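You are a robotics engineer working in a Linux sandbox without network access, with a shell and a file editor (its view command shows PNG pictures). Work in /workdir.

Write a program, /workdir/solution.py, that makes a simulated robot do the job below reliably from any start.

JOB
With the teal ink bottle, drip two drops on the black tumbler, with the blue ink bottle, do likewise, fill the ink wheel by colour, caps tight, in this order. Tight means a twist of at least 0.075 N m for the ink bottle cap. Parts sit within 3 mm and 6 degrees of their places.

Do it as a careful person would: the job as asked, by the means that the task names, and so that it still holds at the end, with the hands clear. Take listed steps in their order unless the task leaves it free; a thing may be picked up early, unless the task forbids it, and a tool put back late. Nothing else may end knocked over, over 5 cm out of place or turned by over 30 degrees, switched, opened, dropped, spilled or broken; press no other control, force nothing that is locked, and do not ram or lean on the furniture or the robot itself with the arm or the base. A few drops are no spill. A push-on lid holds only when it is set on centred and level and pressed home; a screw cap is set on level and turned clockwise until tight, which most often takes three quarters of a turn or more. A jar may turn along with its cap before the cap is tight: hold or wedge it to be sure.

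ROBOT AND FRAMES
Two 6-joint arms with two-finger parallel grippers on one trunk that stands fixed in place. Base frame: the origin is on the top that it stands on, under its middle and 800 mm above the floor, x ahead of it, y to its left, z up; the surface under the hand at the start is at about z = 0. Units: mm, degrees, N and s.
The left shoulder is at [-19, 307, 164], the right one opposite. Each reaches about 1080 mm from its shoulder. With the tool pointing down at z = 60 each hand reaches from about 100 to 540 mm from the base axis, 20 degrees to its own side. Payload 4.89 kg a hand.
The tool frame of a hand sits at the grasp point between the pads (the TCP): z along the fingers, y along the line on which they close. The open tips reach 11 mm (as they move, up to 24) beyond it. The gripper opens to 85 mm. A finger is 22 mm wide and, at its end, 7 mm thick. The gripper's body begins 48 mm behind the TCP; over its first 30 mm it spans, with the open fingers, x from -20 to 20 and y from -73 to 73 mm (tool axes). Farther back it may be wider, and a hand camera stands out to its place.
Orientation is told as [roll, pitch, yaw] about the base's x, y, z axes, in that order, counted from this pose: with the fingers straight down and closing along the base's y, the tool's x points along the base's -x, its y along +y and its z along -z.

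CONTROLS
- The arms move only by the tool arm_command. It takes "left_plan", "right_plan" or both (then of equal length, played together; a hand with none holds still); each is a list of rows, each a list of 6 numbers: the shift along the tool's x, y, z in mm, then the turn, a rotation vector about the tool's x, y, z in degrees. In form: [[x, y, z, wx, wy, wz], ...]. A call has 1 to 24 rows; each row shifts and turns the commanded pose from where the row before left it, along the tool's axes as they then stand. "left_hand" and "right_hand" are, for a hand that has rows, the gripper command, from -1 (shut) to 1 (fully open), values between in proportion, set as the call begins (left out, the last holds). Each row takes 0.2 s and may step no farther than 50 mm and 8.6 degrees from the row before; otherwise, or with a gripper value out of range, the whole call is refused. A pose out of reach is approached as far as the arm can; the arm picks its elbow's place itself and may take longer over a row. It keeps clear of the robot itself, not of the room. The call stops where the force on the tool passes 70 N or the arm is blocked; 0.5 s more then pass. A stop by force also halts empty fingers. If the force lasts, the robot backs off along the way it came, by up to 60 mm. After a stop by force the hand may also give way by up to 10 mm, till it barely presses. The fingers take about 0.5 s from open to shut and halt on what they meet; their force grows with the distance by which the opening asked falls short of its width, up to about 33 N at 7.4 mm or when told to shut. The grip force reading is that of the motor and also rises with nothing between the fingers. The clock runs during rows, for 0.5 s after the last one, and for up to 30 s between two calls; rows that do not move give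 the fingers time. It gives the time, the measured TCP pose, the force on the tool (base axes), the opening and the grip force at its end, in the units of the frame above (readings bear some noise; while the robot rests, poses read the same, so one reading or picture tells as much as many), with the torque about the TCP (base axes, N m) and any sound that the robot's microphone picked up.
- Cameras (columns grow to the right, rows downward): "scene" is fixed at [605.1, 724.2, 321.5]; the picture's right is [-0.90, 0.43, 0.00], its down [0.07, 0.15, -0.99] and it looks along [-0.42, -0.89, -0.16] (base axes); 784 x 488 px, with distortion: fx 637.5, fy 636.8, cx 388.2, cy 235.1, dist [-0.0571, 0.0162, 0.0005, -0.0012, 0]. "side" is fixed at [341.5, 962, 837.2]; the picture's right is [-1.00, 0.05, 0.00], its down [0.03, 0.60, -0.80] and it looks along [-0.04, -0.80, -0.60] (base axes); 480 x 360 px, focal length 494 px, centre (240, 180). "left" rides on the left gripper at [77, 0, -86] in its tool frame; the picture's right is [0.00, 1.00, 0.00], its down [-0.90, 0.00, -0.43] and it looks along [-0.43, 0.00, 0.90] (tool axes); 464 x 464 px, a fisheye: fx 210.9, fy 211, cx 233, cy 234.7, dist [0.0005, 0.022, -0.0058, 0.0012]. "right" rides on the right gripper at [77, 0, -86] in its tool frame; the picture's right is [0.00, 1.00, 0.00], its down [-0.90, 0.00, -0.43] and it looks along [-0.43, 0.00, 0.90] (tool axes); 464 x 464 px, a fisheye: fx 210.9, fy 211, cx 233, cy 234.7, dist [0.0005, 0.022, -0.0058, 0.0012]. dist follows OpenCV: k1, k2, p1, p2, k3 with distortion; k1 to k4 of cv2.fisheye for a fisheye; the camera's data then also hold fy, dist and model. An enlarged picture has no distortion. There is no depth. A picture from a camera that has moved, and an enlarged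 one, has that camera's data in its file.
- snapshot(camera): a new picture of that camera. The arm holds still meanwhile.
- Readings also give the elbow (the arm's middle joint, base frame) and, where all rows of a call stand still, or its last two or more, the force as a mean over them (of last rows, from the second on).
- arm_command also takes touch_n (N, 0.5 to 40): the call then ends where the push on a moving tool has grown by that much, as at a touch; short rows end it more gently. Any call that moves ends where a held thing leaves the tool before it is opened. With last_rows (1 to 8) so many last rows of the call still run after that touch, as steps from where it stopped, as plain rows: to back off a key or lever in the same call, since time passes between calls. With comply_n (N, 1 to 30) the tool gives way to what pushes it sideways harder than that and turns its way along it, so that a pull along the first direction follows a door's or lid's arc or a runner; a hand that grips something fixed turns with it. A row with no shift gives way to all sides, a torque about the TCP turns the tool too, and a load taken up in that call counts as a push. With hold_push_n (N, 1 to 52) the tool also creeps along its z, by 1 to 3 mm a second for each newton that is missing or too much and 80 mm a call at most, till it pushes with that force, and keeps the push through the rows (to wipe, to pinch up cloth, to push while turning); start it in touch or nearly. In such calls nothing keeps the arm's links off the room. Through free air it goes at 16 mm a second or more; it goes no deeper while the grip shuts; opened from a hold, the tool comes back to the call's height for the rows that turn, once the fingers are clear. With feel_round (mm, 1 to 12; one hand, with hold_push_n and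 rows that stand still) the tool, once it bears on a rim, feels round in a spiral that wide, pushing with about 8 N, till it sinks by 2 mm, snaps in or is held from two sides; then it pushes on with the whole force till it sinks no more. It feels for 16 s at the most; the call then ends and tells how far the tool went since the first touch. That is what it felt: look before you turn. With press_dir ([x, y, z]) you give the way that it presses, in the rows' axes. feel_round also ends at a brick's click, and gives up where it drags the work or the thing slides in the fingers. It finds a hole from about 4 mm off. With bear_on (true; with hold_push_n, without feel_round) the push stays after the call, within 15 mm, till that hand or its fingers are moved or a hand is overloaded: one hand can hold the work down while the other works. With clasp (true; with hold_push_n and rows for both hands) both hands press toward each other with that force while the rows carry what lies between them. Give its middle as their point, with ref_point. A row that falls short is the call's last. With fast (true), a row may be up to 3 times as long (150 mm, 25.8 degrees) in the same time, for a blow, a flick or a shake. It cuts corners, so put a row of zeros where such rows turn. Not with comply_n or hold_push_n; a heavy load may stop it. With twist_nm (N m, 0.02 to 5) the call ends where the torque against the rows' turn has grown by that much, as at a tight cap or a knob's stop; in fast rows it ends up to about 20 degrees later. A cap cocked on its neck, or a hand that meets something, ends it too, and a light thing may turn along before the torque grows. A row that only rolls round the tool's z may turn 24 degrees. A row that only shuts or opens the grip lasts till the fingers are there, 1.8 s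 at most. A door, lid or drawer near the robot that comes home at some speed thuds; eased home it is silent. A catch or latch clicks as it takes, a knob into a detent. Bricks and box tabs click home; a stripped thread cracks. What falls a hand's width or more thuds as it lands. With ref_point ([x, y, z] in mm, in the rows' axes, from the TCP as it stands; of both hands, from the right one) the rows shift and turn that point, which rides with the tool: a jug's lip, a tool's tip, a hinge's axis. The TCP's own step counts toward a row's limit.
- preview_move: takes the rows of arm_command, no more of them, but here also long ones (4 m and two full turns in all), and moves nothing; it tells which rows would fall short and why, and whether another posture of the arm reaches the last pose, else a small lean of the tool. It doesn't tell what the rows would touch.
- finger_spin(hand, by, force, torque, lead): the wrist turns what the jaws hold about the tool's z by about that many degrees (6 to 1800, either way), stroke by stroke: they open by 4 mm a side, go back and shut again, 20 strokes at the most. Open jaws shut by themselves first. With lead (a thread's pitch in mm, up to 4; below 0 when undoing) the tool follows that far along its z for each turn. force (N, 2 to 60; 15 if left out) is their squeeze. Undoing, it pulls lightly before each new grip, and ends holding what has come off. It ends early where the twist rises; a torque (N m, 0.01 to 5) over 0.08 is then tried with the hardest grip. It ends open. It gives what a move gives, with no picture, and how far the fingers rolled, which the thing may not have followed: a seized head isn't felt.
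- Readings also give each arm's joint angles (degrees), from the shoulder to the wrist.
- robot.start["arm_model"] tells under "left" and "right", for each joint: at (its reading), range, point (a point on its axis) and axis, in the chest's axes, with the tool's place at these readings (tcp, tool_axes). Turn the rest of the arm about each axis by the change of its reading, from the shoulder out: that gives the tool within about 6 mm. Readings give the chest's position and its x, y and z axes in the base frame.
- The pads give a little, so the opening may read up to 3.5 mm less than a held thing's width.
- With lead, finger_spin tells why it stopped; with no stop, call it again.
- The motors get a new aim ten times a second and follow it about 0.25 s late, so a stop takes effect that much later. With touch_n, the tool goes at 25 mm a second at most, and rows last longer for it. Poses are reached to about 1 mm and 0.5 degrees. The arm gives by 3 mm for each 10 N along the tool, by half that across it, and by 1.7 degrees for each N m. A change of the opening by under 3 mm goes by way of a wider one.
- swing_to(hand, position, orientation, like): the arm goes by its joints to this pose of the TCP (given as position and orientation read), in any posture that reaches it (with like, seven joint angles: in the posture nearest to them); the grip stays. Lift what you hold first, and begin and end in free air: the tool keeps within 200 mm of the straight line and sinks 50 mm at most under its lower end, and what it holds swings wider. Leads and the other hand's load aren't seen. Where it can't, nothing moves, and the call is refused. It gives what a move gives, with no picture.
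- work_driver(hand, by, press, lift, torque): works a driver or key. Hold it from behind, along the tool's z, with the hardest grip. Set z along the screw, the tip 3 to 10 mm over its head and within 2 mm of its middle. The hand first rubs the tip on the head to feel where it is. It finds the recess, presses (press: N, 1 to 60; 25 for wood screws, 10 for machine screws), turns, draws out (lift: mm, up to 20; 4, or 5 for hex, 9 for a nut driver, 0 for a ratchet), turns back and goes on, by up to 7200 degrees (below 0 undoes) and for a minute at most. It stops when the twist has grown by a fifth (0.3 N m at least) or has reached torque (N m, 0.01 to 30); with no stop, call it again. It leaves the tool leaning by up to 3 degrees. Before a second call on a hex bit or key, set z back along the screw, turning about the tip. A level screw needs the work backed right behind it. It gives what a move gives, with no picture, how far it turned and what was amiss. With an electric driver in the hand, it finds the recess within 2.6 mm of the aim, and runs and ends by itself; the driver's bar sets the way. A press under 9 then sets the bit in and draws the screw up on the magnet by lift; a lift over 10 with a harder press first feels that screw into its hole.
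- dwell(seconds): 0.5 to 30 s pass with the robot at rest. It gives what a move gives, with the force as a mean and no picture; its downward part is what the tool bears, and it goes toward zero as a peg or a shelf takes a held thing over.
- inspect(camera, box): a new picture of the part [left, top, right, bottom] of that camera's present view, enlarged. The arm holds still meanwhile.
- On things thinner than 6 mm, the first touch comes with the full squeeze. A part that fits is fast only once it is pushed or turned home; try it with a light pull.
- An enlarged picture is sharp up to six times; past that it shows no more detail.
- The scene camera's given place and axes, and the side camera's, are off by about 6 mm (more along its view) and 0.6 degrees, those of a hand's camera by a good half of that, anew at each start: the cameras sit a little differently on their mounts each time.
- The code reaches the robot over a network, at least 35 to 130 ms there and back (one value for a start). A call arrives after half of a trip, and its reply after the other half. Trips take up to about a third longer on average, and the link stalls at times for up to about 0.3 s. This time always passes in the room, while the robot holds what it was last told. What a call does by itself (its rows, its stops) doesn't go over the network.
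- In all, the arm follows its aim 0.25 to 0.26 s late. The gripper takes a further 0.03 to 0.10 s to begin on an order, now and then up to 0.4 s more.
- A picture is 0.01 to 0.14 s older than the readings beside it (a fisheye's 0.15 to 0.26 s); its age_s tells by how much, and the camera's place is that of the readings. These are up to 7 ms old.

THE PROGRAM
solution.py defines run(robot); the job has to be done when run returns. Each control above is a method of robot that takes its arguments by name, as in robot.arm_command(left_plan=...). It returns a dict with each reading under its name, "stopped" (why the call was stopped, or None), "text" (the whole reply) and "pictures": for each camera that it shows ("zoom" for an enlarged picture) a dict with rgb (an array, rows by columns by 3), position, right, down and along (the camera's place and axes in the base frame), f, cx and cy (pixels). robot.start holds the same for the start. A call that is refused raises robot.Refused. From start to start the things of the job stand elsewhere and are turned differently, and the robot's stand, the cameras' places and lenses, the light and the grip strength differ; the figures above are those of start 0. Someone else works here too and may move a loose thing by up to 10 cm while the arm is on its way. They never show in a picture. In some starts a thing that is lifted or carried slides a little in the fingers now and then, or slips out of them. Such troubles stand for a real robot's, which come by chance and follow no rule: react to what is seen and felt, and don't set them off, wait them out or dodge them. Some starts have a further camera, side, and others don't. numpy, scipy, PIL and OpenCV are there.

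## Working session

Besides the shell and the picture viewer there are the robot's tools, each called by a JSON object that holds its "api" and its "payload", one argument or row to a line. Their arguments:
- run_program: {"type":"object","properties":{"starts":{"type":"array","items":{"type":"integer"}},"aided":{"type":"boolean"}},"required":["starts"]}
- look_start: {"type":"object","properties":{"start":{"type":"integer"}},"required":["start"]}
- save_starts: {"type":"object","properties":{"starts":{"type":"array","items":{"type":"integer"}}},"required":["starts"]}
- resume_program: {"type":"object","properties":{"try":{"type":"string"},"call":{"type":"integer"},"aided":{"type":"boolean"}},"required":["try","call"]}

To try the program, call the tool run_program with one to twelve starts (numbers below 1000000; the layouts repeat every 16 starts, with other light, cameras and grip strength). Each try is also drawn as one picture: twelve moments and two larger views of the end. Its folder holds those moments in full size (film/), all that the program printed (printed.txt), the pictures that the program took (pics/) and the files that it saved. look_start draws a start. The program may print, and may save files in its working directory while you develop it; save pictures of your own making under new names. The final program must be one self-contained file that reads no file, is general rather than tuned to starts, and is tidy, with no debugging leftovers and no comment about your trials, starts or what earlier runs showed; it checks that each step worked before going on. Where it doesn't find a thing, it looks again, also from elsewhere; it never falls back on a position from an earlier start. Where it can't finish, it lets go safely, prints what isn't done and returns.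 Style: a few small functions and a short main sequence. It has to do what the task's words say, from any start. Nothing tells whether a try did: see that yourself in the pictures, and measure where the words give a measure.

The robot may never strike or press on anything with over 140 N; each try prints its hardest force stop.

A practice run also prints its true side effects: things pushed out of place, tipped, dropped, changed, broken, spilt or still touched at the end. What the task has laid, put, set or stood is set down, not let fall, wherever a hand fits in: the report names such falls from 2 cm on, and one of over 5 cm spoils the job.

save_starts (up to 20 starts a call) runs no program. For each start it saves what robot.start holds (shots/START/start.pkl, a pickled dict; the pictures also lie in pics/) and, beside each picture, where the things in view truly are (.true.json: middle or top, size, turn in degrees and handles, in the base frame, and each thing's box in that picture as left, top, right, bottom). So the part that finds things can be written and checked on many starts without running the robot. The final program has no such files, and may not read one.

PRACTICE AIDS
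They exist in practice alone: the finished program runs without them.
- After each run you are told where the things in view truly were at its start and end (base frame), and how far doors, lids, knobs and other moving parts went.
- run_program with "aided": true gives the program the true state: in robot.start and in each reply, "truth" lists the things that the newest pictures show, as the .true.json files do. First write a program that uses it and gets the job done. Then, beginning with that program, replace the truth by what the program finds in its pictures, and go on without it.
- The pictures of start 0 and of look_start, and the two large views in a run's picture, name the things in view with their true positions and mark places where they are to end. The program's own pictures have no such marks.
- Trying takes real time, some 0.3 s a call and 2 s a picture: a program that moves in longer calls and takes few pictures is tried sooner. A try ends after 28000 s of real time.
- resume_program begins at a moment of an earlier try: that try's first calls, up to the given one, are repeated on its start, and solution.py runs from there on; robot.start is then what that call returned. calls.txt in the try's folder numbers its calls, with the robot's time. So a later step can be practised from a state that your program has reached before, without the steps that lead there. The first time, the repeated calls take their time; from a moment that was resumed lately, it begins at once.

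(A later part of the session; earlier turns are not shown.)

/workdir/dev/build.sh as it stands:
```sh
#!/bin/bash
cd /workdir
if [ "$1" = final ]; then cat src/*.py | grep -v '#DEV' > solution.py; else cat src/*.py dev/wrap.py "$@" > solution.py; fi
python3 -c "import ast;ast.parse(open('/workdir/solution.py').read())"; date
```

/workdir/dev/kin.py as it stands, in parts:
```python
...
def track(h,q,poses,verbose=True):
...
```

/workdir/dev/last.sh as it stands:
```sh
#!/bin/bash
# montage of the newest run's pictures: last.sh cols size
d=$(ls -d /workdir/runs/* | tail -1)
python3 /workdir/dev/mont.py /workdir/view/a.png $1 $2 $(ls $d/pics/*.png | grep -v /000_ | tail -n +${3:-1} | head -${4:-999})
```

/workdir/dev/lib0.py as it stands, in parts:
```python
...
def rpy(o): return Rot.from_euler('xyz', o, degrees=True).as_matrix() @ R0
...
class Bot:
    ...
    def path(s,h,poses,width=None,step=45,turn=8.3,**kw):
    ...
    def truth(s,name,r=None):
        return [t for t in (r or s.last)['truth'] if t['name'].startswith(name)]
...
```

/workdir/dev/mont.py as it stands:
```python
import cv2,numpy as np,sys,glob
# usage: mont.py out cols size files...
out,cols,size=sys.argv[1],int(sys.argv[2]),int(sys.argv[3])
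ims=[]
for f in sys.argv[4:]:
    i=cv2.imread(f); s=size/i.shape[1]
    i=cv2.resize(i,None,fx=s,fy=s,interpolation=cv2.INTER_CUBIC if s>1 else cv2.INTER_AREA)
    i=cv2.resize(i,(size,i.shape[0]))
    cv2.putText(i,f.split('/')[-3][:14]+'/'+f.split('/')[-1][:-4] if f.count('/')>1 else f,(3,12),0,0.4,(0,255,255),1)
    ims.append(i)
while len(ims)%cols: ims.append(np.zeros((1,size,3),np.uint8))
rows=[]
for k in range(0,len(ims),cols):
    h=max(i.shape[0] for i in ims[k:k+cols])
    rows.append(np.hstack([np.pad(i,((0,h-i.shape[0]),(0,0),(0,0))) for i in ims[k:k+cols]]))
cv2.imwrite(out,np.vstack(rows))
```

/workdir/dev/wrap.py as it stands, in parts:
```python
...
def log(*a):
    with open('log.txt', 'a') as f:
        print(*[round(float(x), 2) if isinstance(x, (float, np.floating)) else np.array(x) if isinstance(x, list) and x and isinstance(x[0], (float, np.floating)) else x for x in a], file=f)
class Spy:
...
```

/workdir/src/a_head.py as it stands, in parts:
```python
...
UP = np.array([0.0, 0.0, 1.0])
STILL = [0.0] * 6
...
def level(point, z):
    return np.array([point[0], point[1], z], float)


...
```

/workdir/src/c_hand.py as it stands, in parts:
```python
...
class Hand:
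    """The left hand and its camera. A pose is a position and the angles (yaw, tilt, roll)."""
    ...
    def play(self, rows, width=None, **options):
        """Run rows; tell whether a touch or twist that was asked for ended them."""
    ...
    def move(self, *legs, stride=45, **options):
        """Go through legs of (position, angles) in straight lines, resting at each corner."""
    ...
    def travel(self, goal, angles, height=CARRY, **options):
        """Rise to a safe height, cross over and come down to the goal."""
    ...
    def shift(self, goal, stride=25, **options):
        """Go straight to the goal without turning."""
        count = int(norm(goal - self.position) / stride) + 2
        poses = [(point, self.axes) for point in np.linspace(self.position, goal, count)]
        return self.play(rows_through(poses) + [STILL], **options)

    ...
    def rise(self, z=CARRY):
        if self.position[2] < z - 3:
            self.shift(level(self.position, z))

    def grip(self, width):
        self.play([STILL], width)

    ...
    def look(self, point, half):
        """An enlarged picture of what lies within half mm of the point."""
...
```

View /workdir/view/a.png

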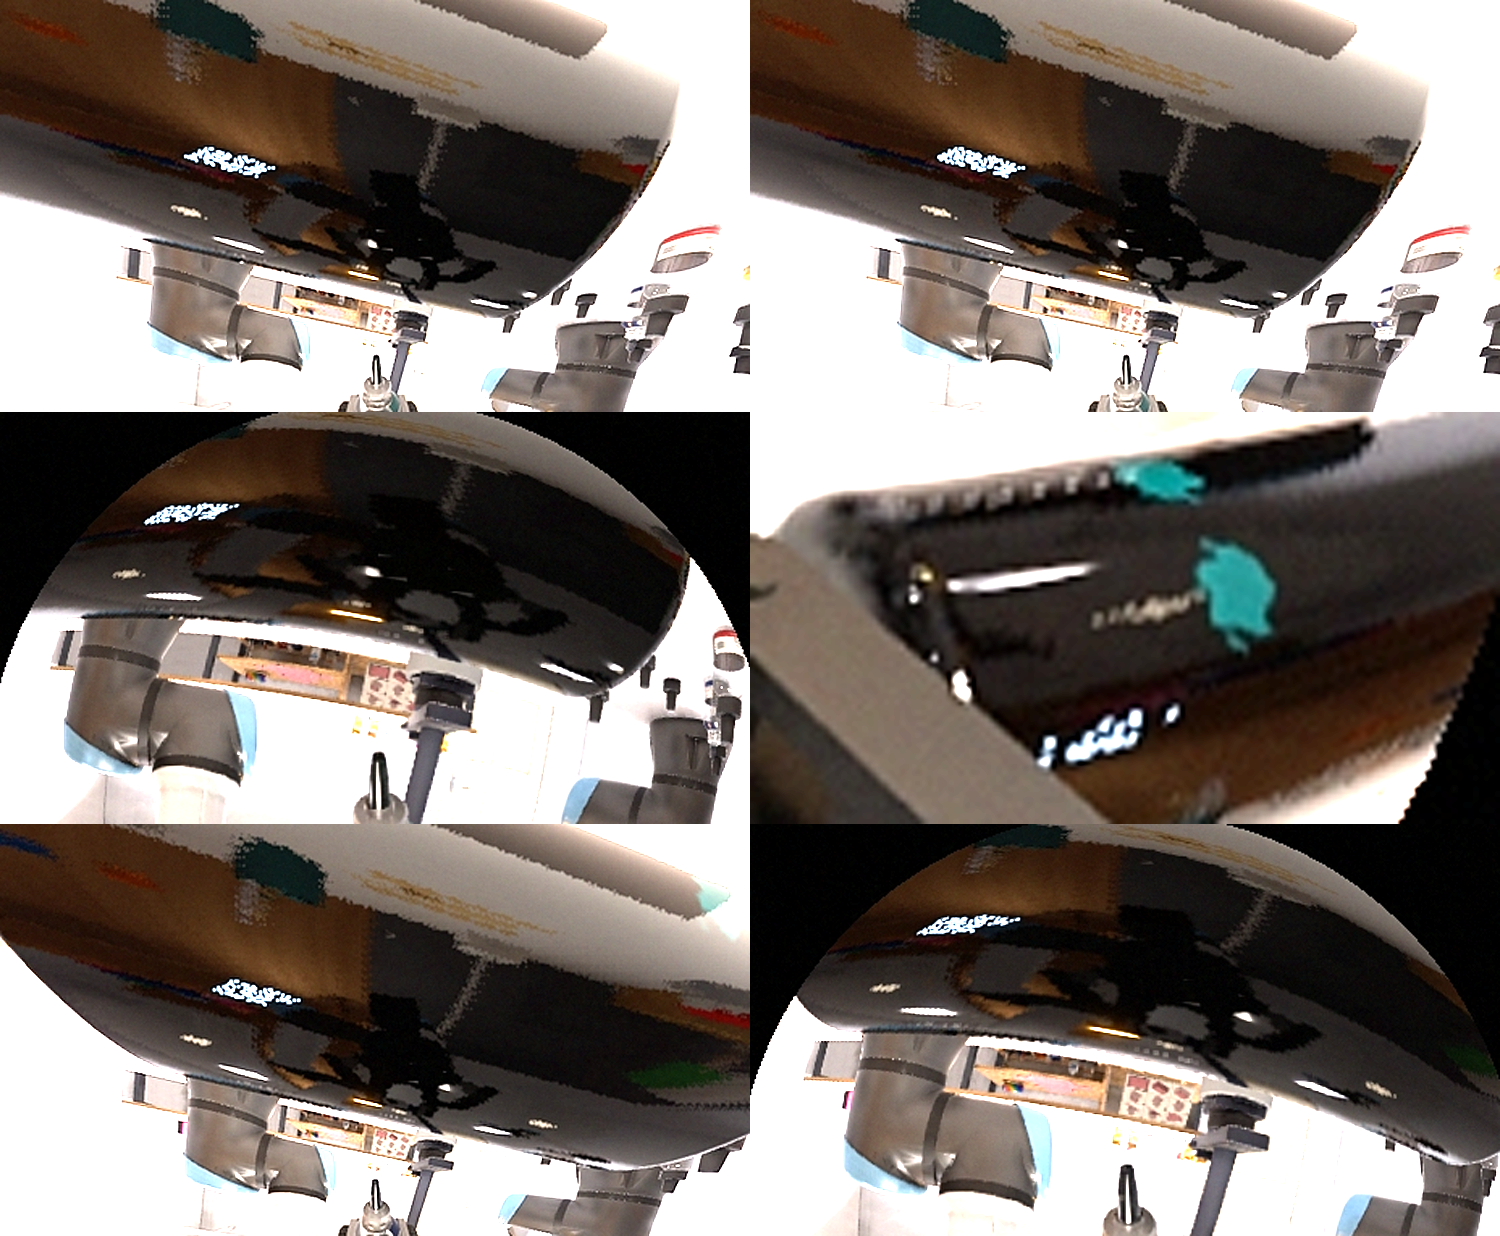

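View /workdir/runs/021_start18/film.png

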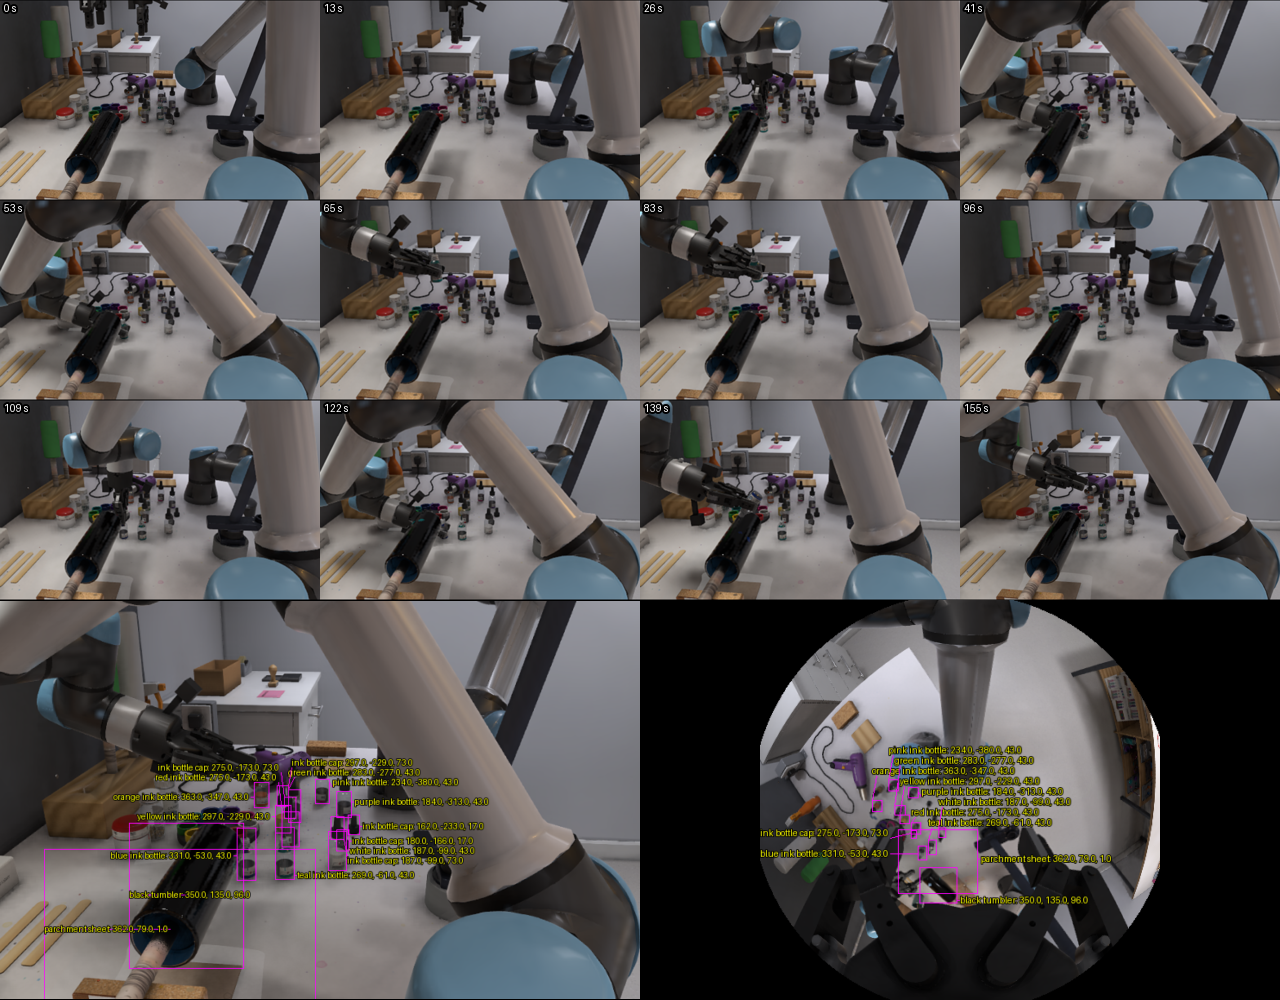

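```bash
cd /workdir && cat > dev/e24.py <<'E'
def run(robot):
    robot=Spy(robot)
    robot.start=dict(robot.start,pictures=robot.snapshot(camera='left')['pictures'])
    hand=Hand(robot); hand.angles=np.array([0,70.,0])
    def z(): log('   bottle',[(t['centre'],t['tilt']) for t in robot.truth if t['name'].startswith('teal')])
    for w in (24.9,25.3,25.7):
        hand.grip(34); hand.grip(26.1); hand.shift(level(hand.position,38)); z(); hand.grip(w); z(); hand.grip(34); hand.shift(level(hand.position,32))
    hand.grip(25.4)
    hand.rise(150)
    goal=np.array([335,75,230.])
    hand.travel(goal+30*UP,(0,70,0),230)
    hand.move((goal,(0,70,168)))
    P=np.array([355,85,133.])
    hand.look(P,35)
    for w in np.arange(24.5,17,-.6):
        hand.play([STILL]*3,w); hand.look(P,35)
E
dev/build.sh dev/e24.py
```

```text
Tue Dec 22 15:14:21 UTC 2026
```

{"api": "resume_program", "payload": {
  "try": "021_start18",
  "call": 22,
  "aided": true
}}

```text
start 18: the program ran to its end; ended at 84 s after 50 calls; force stops 0; side effects: ink teal is still touched; picture: runs/022_start18/film.png
truly, at the start (base frame, mm): teal ink bottle middle [223.0, -201.0, 43.0], turned -82.0 degrees; black tumbler middle [350.0, 135.0, 96.0], turned 0.0 degrees; blue ink bottle middle [211.0, -258.0, 43.0], turned -70.0 degrees; red ink bottle middle [275.0, -173.0, 43.0], turned 78.0 degrees; orange ink bottle middle [363.0, -347.0, 43.0], turned -89.0 degrees; yellow ink bottle middle [297.0, -229.0, 43.0], turned -81.0 degrees; green ink bottle middle [283.0, -277.0, 43.0], turned -88.0 degrees; purple ink bottle middle [184.0, -313.0, 43.0], turned -62.0 degrees; pink ink bottle middle [234.0, -380.0, 43.0], turned 95.0 degrees; white ink bottle middle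 [187.0, -99.0, 43.0], turned -85.0 degrees; ink bottle cap middle [180.0, -166.0, 17.0], turned -101.0 degrees; ink bottle cap middle [162.0, -233.0, 17.0], turned -90.0 degrees; ink bottle cap middle [299.0, -397.0, 73.0], turned -106.0 degrees; ink bottle cap middle [363.0, -347.0, 73.0], turned -89.0 degrees; ink bottle cap middle [234.0, -380.0, 73.0], turned 95.0 degrees; ink bottle cap middle [283.0, -277.0, 73.0], turned -88.0 degrees
truly, at the end (base frame, mm): teal ink bottle middle [337.0, 77.0, 218.0], turned 87.0 degrees; black tumbler middle [350.0, 135.0, 96.0], turned 180.0 degrees; blue ink bottle middle [211.0, -258.0, 43.0], turned -70.0 degrees; red ink bottle middle [275.0, -173.0, 43.0], turned 78.0 degrees; orange ink bottle middle [363.0, -347.0, 43.0], turned -89.0 degrees; yellow ink bottle middle [297.0, -229.0, 43.0], turned -81.0 degrees; green ink bottle middle [283.0, -277.0, 43.0], turned -88.0 degrees; purple ink bottle middle [184.0, -313.0, 43.0], turned -62.0 degrees; pink ink bottle middle [234.0, -380.0, 43.0], turned 95.0 degrees; white ink bottle middle [187.0, -99.0, 43.0], turned -85.0 degrees; ink bottle cap middle [180.0, -166.0, 17.0], turned -101.0 degrees; ink bottle cap middle [162.0, -233.0, 17.0], turned -90.0 degrees; turner arm middle [350.0, 245.0, 96.0], turned 180.0 degrees; parchment sheet middle [365.0, 89.0, 1.0], its own corners [[202.0, 272.0, 0.0], [224.0, -112.0, 5.0], [529.0, -94.0, 5.0], [506.0, 290.0, 0.0]], 100% lying open; ink bottle cap middle [187.0, -99.0, 73.0], turned -85.0 degrees; ink bottle cap middle [275.0, -173.0, 73.0], turned 78.0 degrees
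```

```bash
cd /workdir; cut -c1-170 runs/022*/log.txt | grep -v inspect; cat > dev/bright.py <<'E'
import cv2,numpy as np,sys
i=cv2.imread('/workdir/view/a.png'); cv2.imwrite('/workdir/view/a.png',np.clip(i*float(sys.argv[1]),0,255).astype('uint8'))
E
dev/last.sh 5 280 2; python3 dev/bright.py 2.5
```

```text
  #1 snapshot
  #2 arm_c plan=1 hand=34.0 t 41.7 [334.6 -53.8  32.2] [ 0.1 69.8  0.3] F [ 0.4 -0.4 -0.6] M -0.02 w 34.4 g 0.1 q7 12.4  
  #3 arm_c plan=1 hand=26.1 t 43.4 [334.6 -53.8  32.1] [ 0.1 69.7  0.3] F [0.5 0.7 0.3] M -0.01 w 27.5 g 3.6 q7 12.4  
  #4 arm_c plan=2 t 44.3 [334.5 -53.8  38. ] [ 0.1 69.8  0.4] F [-0.4 -0.2 -1.1] M -0.01 w 27.5 g 3.2 q7 12.4  
   bottle [([329.0, -54.0, 49.0], 1)]
  #5 arm_c plan=1 hand=24.9 t 45.3 [334.5 -53.8  37.9] [ 0.1 69.8  0.4] F [ 0.9 -1.2 -1. ] M -0.05 w 27.5 g 6.8 q7 12.4  
   bottle [([329.0, -54.0, 49.0], 1)]
  #6 arm_c plan=1 hand=34.0 t 46.4 [334.5 -53.8  37.8] [ 0.1 69.8  0.4] F [ 0.3 -0.9  0. ] M -0.01 w 33.9 g 0.0 q7 12.4  
  #7 arm_c plan=2 t 47.4 [334.5 -54.   31.9] [ 0.1 69.8  0.3] F [-0.2  0.6  0.2] M 0.01 w 33.9 g 0.1 q7 12.4  
  #8 arm_c plan=1 hand=34.0 t 48.1 [334.5 -54.   32. ] [ 0.1 69.8  0.3] F [-0.1  0.2  0.2] M 0.02 w 33.9 g 0.2 q7 12.4  
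  #9 arm_c plan=1 hand=26.1 t 49.1 [334.5 -54.   31.9] [ 0.1 69.8  0.4] F [0.4 1.2 0.2] M -0.03 w 27.6 g 3.3 q7 12.4  
  #10 arm_c plan=2 t 50.0 [334.3 -53.5  38. ] [ 0.1 69.8  0.4] F [0.2 0.6 0. ] M 0.0 w 27.6 g 3.6 q7 12.4  
   bottle [([328.0, -54.0, 49.0], 1)]
  #11 arm_c plan=1 hand=25.3 t 51.0 [334.3 -53.5  37.9] [ 0.1 69.8  0.4] F [ 0.   0.1 -0.3] M 0.0 w 27.6 g 6.8 q7 12.4  
   bottle [([328.0, -54.0, 49.0], 1)]
  #12 arm_c plan=1 hand=34.0 t 51.9 [334.3 -53.4  37.9] [ 0.1 69.8  0.4] F [ 0.2 -0.1  0.5] M 0.0 w 34.3 g 0.2 q7 12.4  
  #13 arm_c plan=2 t 52.9 [334.8 -54.2  32.7] [ 0.1 69.8  0.3] F [-0.2 -0.8  0.7] M 0.04 w 34.3 g 0.0 q7 12.4  
  #14 arm_c plan=1 hand=34.0 t 53.6 [334.7 -54.2  32.7] [ 0.1 69.8  0.4] F [0.2 0.3 1. ] M 0.01 w 34.3 g 0.0 q7 12.4  
  #15 arm_c plan=1 hand=26.1 t 54.6 [334.7 -54.2  32.7] [ 0.1 69.8  0.4] F [-0.5 -0.1 -1. ] M -0.02 w 27.6 g 3.3 q7 12.4  
  #16 arm_c plan=2 t 55.5 [334.4 -54.3  37.5] [ 0.1 69.8  0.4] F [0.5 0.8 1.1] M 0.01 w 27.6 g 3.1 q7 12.4  
   bottle [([328.0, -54.0, 49.0], 1)]
  #17 arm_c plan=1 hand=25.7 t 56.3 [334.4 -54.3  37.4] [ 0.1 69.8  0.4] F [-0.9  0.6  0. ] M 0.0 w 27.6 g 3.3 q7 12.4  
   bottle [([328.0, -54.0, 48.0], 1)]
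  #18 arm_c plan=1 hand=34.0 t 57.2 [334.4 -54.3  37.3] [ 0.1 69.8  0.4] F [ 0.   0.3 -0.9] M 0.01 w 33.7 g 0.0 q7 12.4  
  #19 arm_c plan=2 t 58.2 [334.8 -54.3  32.4] [ 0.1 69.8  0.3] F [-0.5 -0.3 -0.5] M 0.04 w 33.7 g 0.1 q7 12.4  
  #20 arm_c plan=1 hand=25.4 t 59.1 [334.8 -54.3  32.4] [ 0.1 69.8  0.3] F [0.6 0.1 0.2] M -0.01 w 27.8 g 4.6 q7 12.4  
  #21 arm_c plan=6 t 60.9 [334.8 -54.  150.5] [-0.1 69.9 -0.3] F [-0.2 -0.5 -0.7] M -0.01 w 27.8 g 4.8 q7 12.1  
  #22 arm_c plan=7 t 62.8 [334.   75.4 259.5] [-0.1 70.   0.3] F [ 0.1 -0.5  0. ] M -0.02 w 27.8 g 4.5 q7 7.8  
  #23 arm_c plan=24 t 68.2 [335.2  74.4 229.9] [ -30.8  -66.8 -147.2] F [ 0.2  0.4 -0.8] M -0.01 w 27.8 g 4.7 q7 -160.0  
  #25 arm_c plan=3 hand=24.5 t 69.4 [335.2  74.4 229.8] [ -30.8  -66.8 -147.2] F [0.6 1.1 0.2] M 0.01 w 27.8 g 7.5 q7 -159.9  
  #27 arm_c plan=3 hand=23.9 t 70.6 [335.   74.3 230.8] [ -30.8  -66.8 -147.2] F [ 0.3  0.  -0.4] M -0.01 w 27.8 g 10.0 q7 -159.9  
  #29 arm_c plan=3 hand=23.3 t 71.8 [335.1  74.3 230.8] [ -30.8  -66.8 -147.2] F [-0.1  0.1 -0.6] M 0.02 w 27.8 g 9.9 q7 -159.9  
  #31 arm_c plan=3 hand=22.7 t 73.0 [335.   74.3 230.8] [ -30.8  -66.8 -147.2] F [-0.3  0.6 -0.1] M 0.03 w 27.8 g 12.8 q7 -159.9  
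  #33 arm_c plan=3 hand=22.1 t 74.2 [335.   74.3 230.7] [ -30.8  -66.8 -147.2] F [-0.5 -0.2 -0.9] M -0.02 w 27.8 g 15.6 q7 -159.9  
  #35 arm_c plan=3 hand=21.5 t 75.5 [335.   74.3 230.7] [ -30.8  -66.8 -147.2] F [-0.1  0.2  1. ] M -0.01 w 27.8 g 15.7 q7 -159.9  
  #37 arm_c plan=3 hand=20.9 t 76.7 [335.   74.3 230.7] [ -30.8  -66.8 -147.2] F [ 0.6  0.8 -0.9] M -0.04 w 27.8 g 16.0 q7 -159.9  
  #39 arm_c plan=3 hand=20.3 t 77.9 [335.   74.3 230.6] [ -30.8  -66.8 -147.2] F [ 0.9  0.2 -0.9] M -0.02 w 27.8 g 20.9 q7 -159.9  
  #41 arm_c plan=3 hand=19.7 t 79.1 [335.   74.3 230.6] [ -30.8  -66.8 -147.2] F [ 0.2 -0.8 -0.2] M -0.01 w 27.8 g 20.9 q7 -159.9  
  #43 arm_c plan=3 hand=19.1 t 80.3 [335.   74.3 230.6] [ -30.8  -66.8 -147.2] F [-0.7 -0.7  0.2] M 0.04 w 27.8 g 26.3 q7 -159.9  
  #45 arm_c plan=3 hand=18.5 t 81.5 [335.   74.3 230.6] [ -30.8  -66.8 -147.2] F [-0.3  0.2  0.6] M -0.01 w 27.8 g 26.2 q7 -159.9  
  #47 arm_c plan=3 hand=17.9 t 82.7 [335.   74.3 230.6] [ -30.8  -66.8 -147.2] F [ 0.2  0.2 -0.7] M 0.0 w 27.8 g 26.6 q7 -159.9  
  #49 arm_c plan=3 hand=17.3 t 83.9 [335.   74.3 230.6] [ -30.8  -66.8 -147.2] F [0.3 0.4 0. ] M -0.01 w 27.8 g 26.3 q7 -159.9  
```

View /workdir/view/a.png

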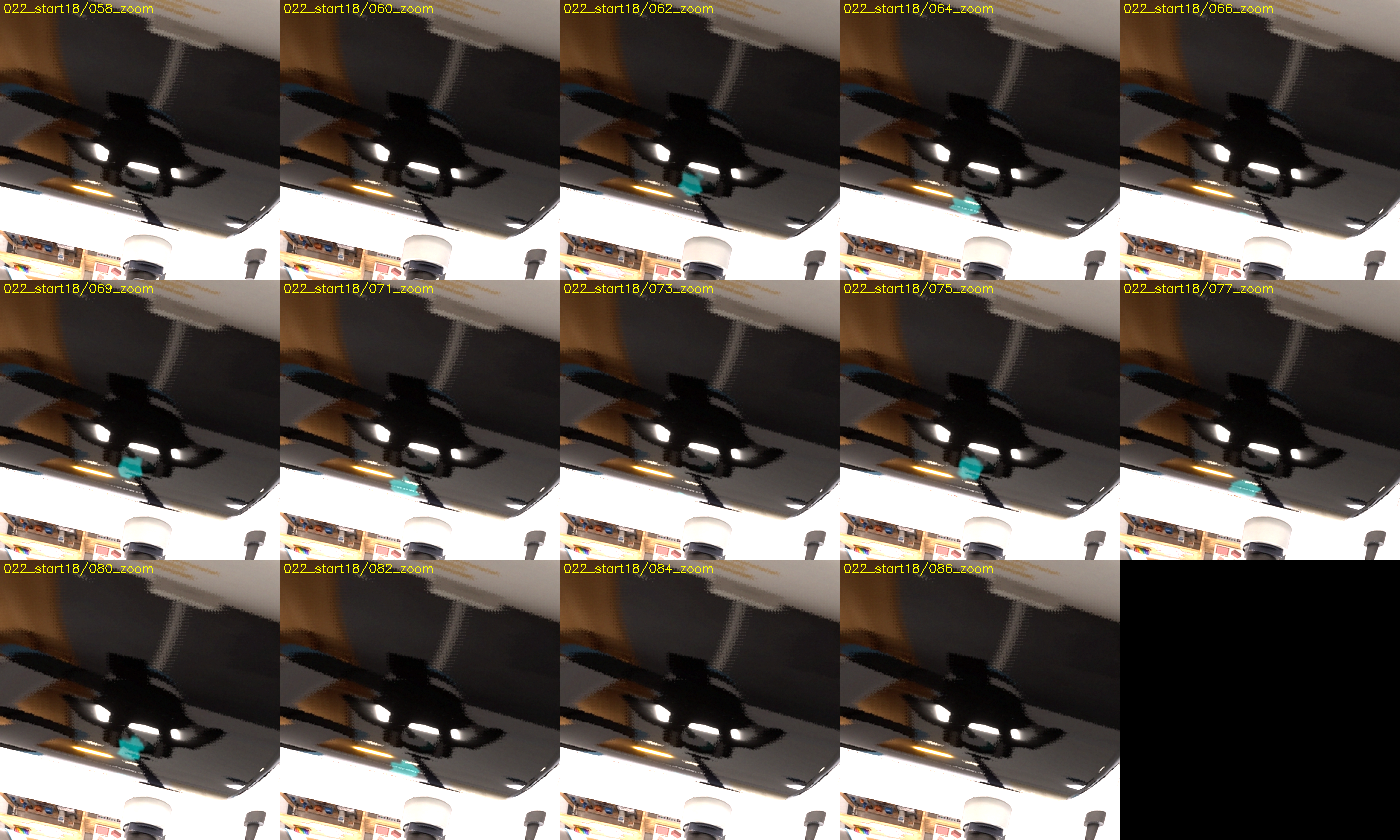

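```bash
cd /workdir && for d in runs/*; do echo $d $(stat -c %y $d/solution.py | cut -c12-19) $(stat -c %y $d/film.png | cut -c12-19) $(tail -1 $d/calls.txt | cut -c1-60); done; ls -l --time-style=full-iso runs/021_start18/pics/*.png runs/021_start18/film/* | awk '{print $7,$9}' | head -40; grep -l parchment shots/*/pics/*.true.json | wc -l; python3 - <<'E'
import json,glob
for f in glob.glob('/workdir/runs/02*/truth.jsonl'):
    last=None
    for l in open(f):
        n,T=json.loads(l)
        for t in T:
            if 'parch' in t['name']:
                t.pop('box',0)
                if t['centre']!=last: print(f[-25:],n,t); last=t['centre']
E
uptime
```

```text
runs/002_start2
runs/003_start2 13:38:57 00:00:00 12 8.4 s inspect
runs/005_start2 13:47:34 00:00:00 8 9.0 s inspect
runs/006_start2 13:49:46 00:00:00 18 21.7 s snapshot
runs/007_start2 13:52:10 00:00:00 25 34.5 s inspect
runs/008_start2 13:55:00 00:00:00 32 39.8 s inspect
runs/009_start2 13:57:32 00:00:00 49 39.9 s inspect
runs/010_start2 14:00:54 00:00:00 38 54.9 s inspect
runs/011_start2 14:03:29 00:00:00 42 41.4 s snapshot
runs/012_start2 14:05:32 00:00:00 20 31.9 s arm_command
runs/013_start2 14:06:53 00:00:00 49 48.0 s arm_command
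runs/014_start2 14:13:42 00:00:00 32 39.7 s inspect
runs/015_start2 14:16:41 00:00:00 82 97.4 s dwell
runs/016_start2 14:21:09 00:00:00 34 48.6 s inspect
runs/017_start2 14:23:56 00:00:00 56 74.7 s inspect
runs/018_start12 14:34:15 00:00:00 48 63.0 s inspect
runs/018_start16 14:34:14 00:00:00 48 61.3 s inspect
runs/018_start2 14:34:15 00:00:00 47 58.7 s inspect
runs/019_start2 14:41:22 00:00:00 35 52.1 s inspect
runs/020_start17 14:53:01 00:00:00 60 94.8 s arm_command
runs/020_start28 14:53:01 00:00:00 57 87.2 s arm_command
runs/021_start18 15:05:08 00:00:00 106 154.6 s arm_command
runs/022_start18 15:15:06 00:00:00 72 84.0 s inspect
00:00:00.000000000 runs/021_start18/film/00_0s.png
00:00:00.000000000 runs/021_start18/film/01_13s.png
00:00:00.000000000 runs/021_start18/film/02_26s.png
00:00:00.000000000 runs/021_start18/film/03_41s.png
00:00:00.000000000 runs/021_start18/film/04_53s.png
00:00:00.000000000 runs/021_start18/film/05_65s.png
00:00:00.000000000 runs/021_start18/film/06_83s.png
00:00:00.000000000 runs/021_start18/film/07_96s.png
00:00:00.000000000 runs/021_start18/film/08_109s.png
00:00:00.000000000 runs/021_start18/film/09_122s.png
00:00:00.000000000 runs/021_start18/film/10_139s.png
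00:00:00.000000000 runs/021_start18/film/11_155s.png
00:00:00.000000000 runs/021_start18/pics/000_left.png
00:00:00.000000000 runs/021_start18/pics/000_right.png
00:00:00.000000000 runs/021_start18/pics/000_scene.png
00:00:00.000000000 runs/021_start18/pics/000_side.png
00:00:00.000000000 runs/021_start18/pics/008_left.png
00:00:00.000000000 runs/021_start18/pics/054_left.png
00:00:00.000000000 runs/021_start18/pics/060_zoom.png
00:00:00.000000000 runs/021_start18/pics/062_zoom.png
00:00:00.000000000 runs/021_start18/pics/064_zoom.png
00:00:00.000000000 runs/021_start18/pics/067_zoom.png
00:00:00.000000000 runs/021_start18/pics/069_zoom.png
00:00:00.000000000 runs/021_start18/pics/070_left.png
00:00:00.000000000 runs/021_start18/pics/074_left.png
00:00:00.000000000 runs/021_start18/pics/104_left.png
00:00:00.000000000 runs/021_start18/pics/109_zoom.png
00:00:00.000000000 runs/021_start18/pics/111_zoom.png
00:00:00.000000000 runs/021_start18/pics/113_zoom.png
00:00:00.000000000 runs/021_start18/pics/115_zoom.png
00:00:00.000000000 runs/021_start18/pics/118_zoom.png
00:00:00.000000000 runs/021_start18/pics/119_left.png
00:00:00.000000000 runs/021_start18/pics/122_left.png
0
s/021_start18/truth.jsonl 3 {'name': 'parchment sheet', 'centre': [365.0, 89.0, 1.0], 'corners': [[529.0, -94.0, 5.0], [506.0, 290.0, 0.0], [202.0, 272.0, 0.0], [224.0, -112.0, 5.0]], 'top_z': 5.0, 'own_corners': [[202.0, 272.0, 0.0], [224.0, -112.0, 5.0], [529.0, -94.0, 5.0], [506.0, 290.0, 0.0]], 'lies_open': 1.0}
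s/021_start18/truth.jsonl 64 {'name': 'parchment sheet', 'centre': [364.0, 86.0, 1.0], 'corners': [[530.0, -95.0, 5.0], [502.0, 289.0, 0.0], [198.0, 267.0, 0.0], [226.0, -117.0, 5.0]], 'top_z': 5.0, 'own_corners': [[198.0, 267.0, 0.0], [226.0, -117.0, 5.0], [530.0, -95.0, 5.0], [502.0, 289.0, 0.0]], 'lies_open': 1.0}
s/021_start18/truth.jsonl 104 {'name': 'parchment sheet', 'centre': [362.0, 79.0, 1.0], 'corners': [[529.0, -97.0, 15.0], [498.0, 283.0, 0.0], [194.0, 258.0, 0.0], [226.0, -125.0, 5.0]], 'top_z': 15.0, 'own_corners': [[194.0, 258.0, 0.0], [226.0, -125.0, 5.0], [529.0, -97.0, 15.0], [498.0, 283.0, 0.0]], 'lies_open': 1.0}
s/022_start18/truth.jsonl 0 {'name': 'parchment sheet', 'centre': [365.0, 89.0, 1.0], 'corners': [[529.0, -94.0, 5.0], [506.0, 290.0, 0.0], [202.0, 272.0, 0.0], [224.0, -112.0, 5.0]], 'top_z': 5.0, 'own_corners': [[202.0, 272.0, 0.0], [224.0, -112.0, 5.0], [529.0, -94.0, 5.0], [506.0, 290.0, 0.0]], 'lies_open': 1.0}
s/020_start17/truth.jsonl 3 {'name': 'parchment sheet', 'centre': [365.0, 89.0, 1.0], 'corners': [[529.0, -94.0, 5.0], [506.0, 290.0, 0.0], [202.0, 272.0, 0.0], [224.0, -112.0, 5.0]], 'top_z': 5.0, 'own_corners': [[202.0, 272.0, 0.0], [224.0, -112.0, 5.0], [529.0, -94.0, 5.0], [506.0, 290.0, 0.0]], 'lies_open': 1.0}
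s/020_start28/truth.jsonl 3 {'name': 'parchment sheet', 'centre': [365.0, 89.0, 1.0], 'corners': [[529.0, -94.0, 5.0], [506.0, 290.0, 0.0], [202.0, 272.0, 0.0], [224.0, -112.0, 5.0]], 'top_z': 5.0, 'own_corners': [[202.0, 272.0, 0.0], [224.0, -112.0, 5.0], [529.0, -94.0, 5.0], [506.0, 290.0, 0.0]], 'lies_open': 1.0}
 15:21:43 up  1:52,  0 users,  load average: 0.00, 0.00, 0.00stat: cannot statx 'runs/002_start2/solution.py': No such file or directory
stat: cannot statx 'runs/002_start2/film.png': No such file or directory
tail: cannot open 'runs/002_start2/calls.txt' for reading: No such file or directory
```

```bash
cd /workdir && tail -12 runs/009_start2/solution.py; grep '^left t' runs/009_start2/printed.txt | cut -c1-170; tail -12 runs/010_start2/solution.py;  python3 - <<'E'
import sys; sys.path.insert(0,'/workdir/dev')
from kin import *
q=[32.3, 49.9, 0.0, 76.6, 59.4, 59.8, 11.9]
track('left',q,[([190,-15,32],rpy([0,70,-20])),([130,10,32],rpy([0,70,-20])),([130,60,32],rpy([0,70,-20])),([130,60,190],rpy([0,0,-20])),([260,-40,25],rpy([0,-30,-20])),([260,-40,35],rpy([0,60,-20]))])
E
```

```text
CAMS.update( {'scene': {'position': [131.4, 983.9, 626.1], 'right': [-0.9975, -0.0712, 0.0], 'down': [-0.0289, 0.4052, -0.9138], 'along': [0.065, -0.9115, -0.4062], 'f': 637.5, 'cx': 388.2, 'cy': 235.1, 'fy': 636.8, 'dist': [-0.0571, 0.0162, 0.0005, -0.0012, 0.0], 'model': 'radial', 'age_s': 0.049}, 'side': {'position': [627.6, -294.3, 834.3], 'right': [0.3822, 0.9241, 0.0], 'down': [0.7847, -0.3245, -0.5281], 'along': [-0.488, 0.2018, -0.8492], 'f': 488.3, 'cx': 240.0, 'cy': 180.0, 'age_s': 0.043}} )
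import time
def run(robot):
    b=Bot(robot)
    b.move('left',[361,110,220])
    p,R=b.pose('left'); tip=p+R@[60,0,-19]
    b.grip('left',23.1); print(b.last['text'])
    for i in range(22):
        r=b.zoom('left',tip,22); time.sleep(0.1)
    b.grip('left',26.3); print(b.last['text'])
    r=robot.snapshot(camera='left'); print(b.truth('teal',r),b.truth('black',r))
    b.zoom('scene',[350,120,120],70)
left t 33.9 aim [361. 110. 220.] at [361.2, 110.4, 220.6] [-113.4, -76.6, -67.2] F [-0.5, 0.4, 0.1] M [0.02, 0.02, -0.02] w 27.9 g 3.9 q [17.4, 40.6, 0.0, 78.3, 23.3, 72.
left t 34.9 aim [361. 110. 220.] at [361.0, 110.3, 220.5] [-113.6, -76.6, -67.1] F [0.8, -0.6, -0.6] M [-0.02, -0.01, 0.03] w 27.9 g 24.2 q [17.4, 40.6, 0.0, 78.3, 23.3, 
left t 39.8 aim [361. 110. 220.] at [361.1, 110.3, 220.4] [-113.6, -76.6, -67.1] F [0.1, -0.2, 0.2] M [0.01, 0.01, 0.02] w 26.6 g 0.0 q [17.4, 40.6, 0.0, 78.3, 23.3, 72.8
    b.zoom('scene',[350,130,125],70)
    b.zoom('side',[350,130,125],90)
    b.move('left',[361,50,220],step=10)
    b.zoom('scene',[350,130,125],70)
    b.move('left',[361,190,220],width=0,step=10)
    b.zoom('scene',[350,130,125],70)
    b.move('left',[361,50,220],step=10)
    b.zoom('scene',[350,130,125],70)
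    b.move('left',[361,190,220],width=24.6,step=10)
    b.zoom('scene',[350,130,125],70)
    b.move('left',[361,50,220],width=21,step=10)
    b.zoom('scene',[350,130,125],70)
[190. -15.  32.] q [44. 42.  0. 92. 66. 68.  9.] elbow [261. 219. 480.] w1 [465.  25. 208.] w2 [377. -67. 208.] w3 [404. -93. 115.] zmin 205 err 0.0  
[130.  10.  32.] q [ 46.  37.   0. 102.  71.  66.  10.] elbow [232. 232. 504.] w1 [409.  47. 207.] w2 [318. -41. 208.] w3 [344. -68. 115.] zmin 207 err 0.0  
[130.  60.  32.] q [ 42.  33.   0. 110.  74.  69.   8.] elbow [227. 260. 521.] w1 [402. 101. 208.] w2 [317.   7. 208.] w3 [344. -18. 115.] zmin 208 err 0.0  
[130.  60. 190.] q [ 58. -17.   0. 128. 111.  90.  38.] elbow [-13. 522. 570.] w1 [184. 213. 432.] w2 [ 76. 144. 432.] w3 [130.  60. 432.] zmin 227 err 0.0  
[260. -40.  25.] q [ 60.  23.   0. 135. 181. 109.  36.] elbow [136. 275. 556.] w1 [211. 144. 194.] w2 [101.  81. 194.] w3 [146.   1. 235.] zmin 194 err 0.0  
[260. -40.  35.] q [42. 42.  0. 85. 69. 71. 11.] elbow [269. 225. 479.] w1 [502.  18. 241.] w2 [418. -77. 241.] w3 [ 457. -112.  156.] zmin 209 err 0.0  
```

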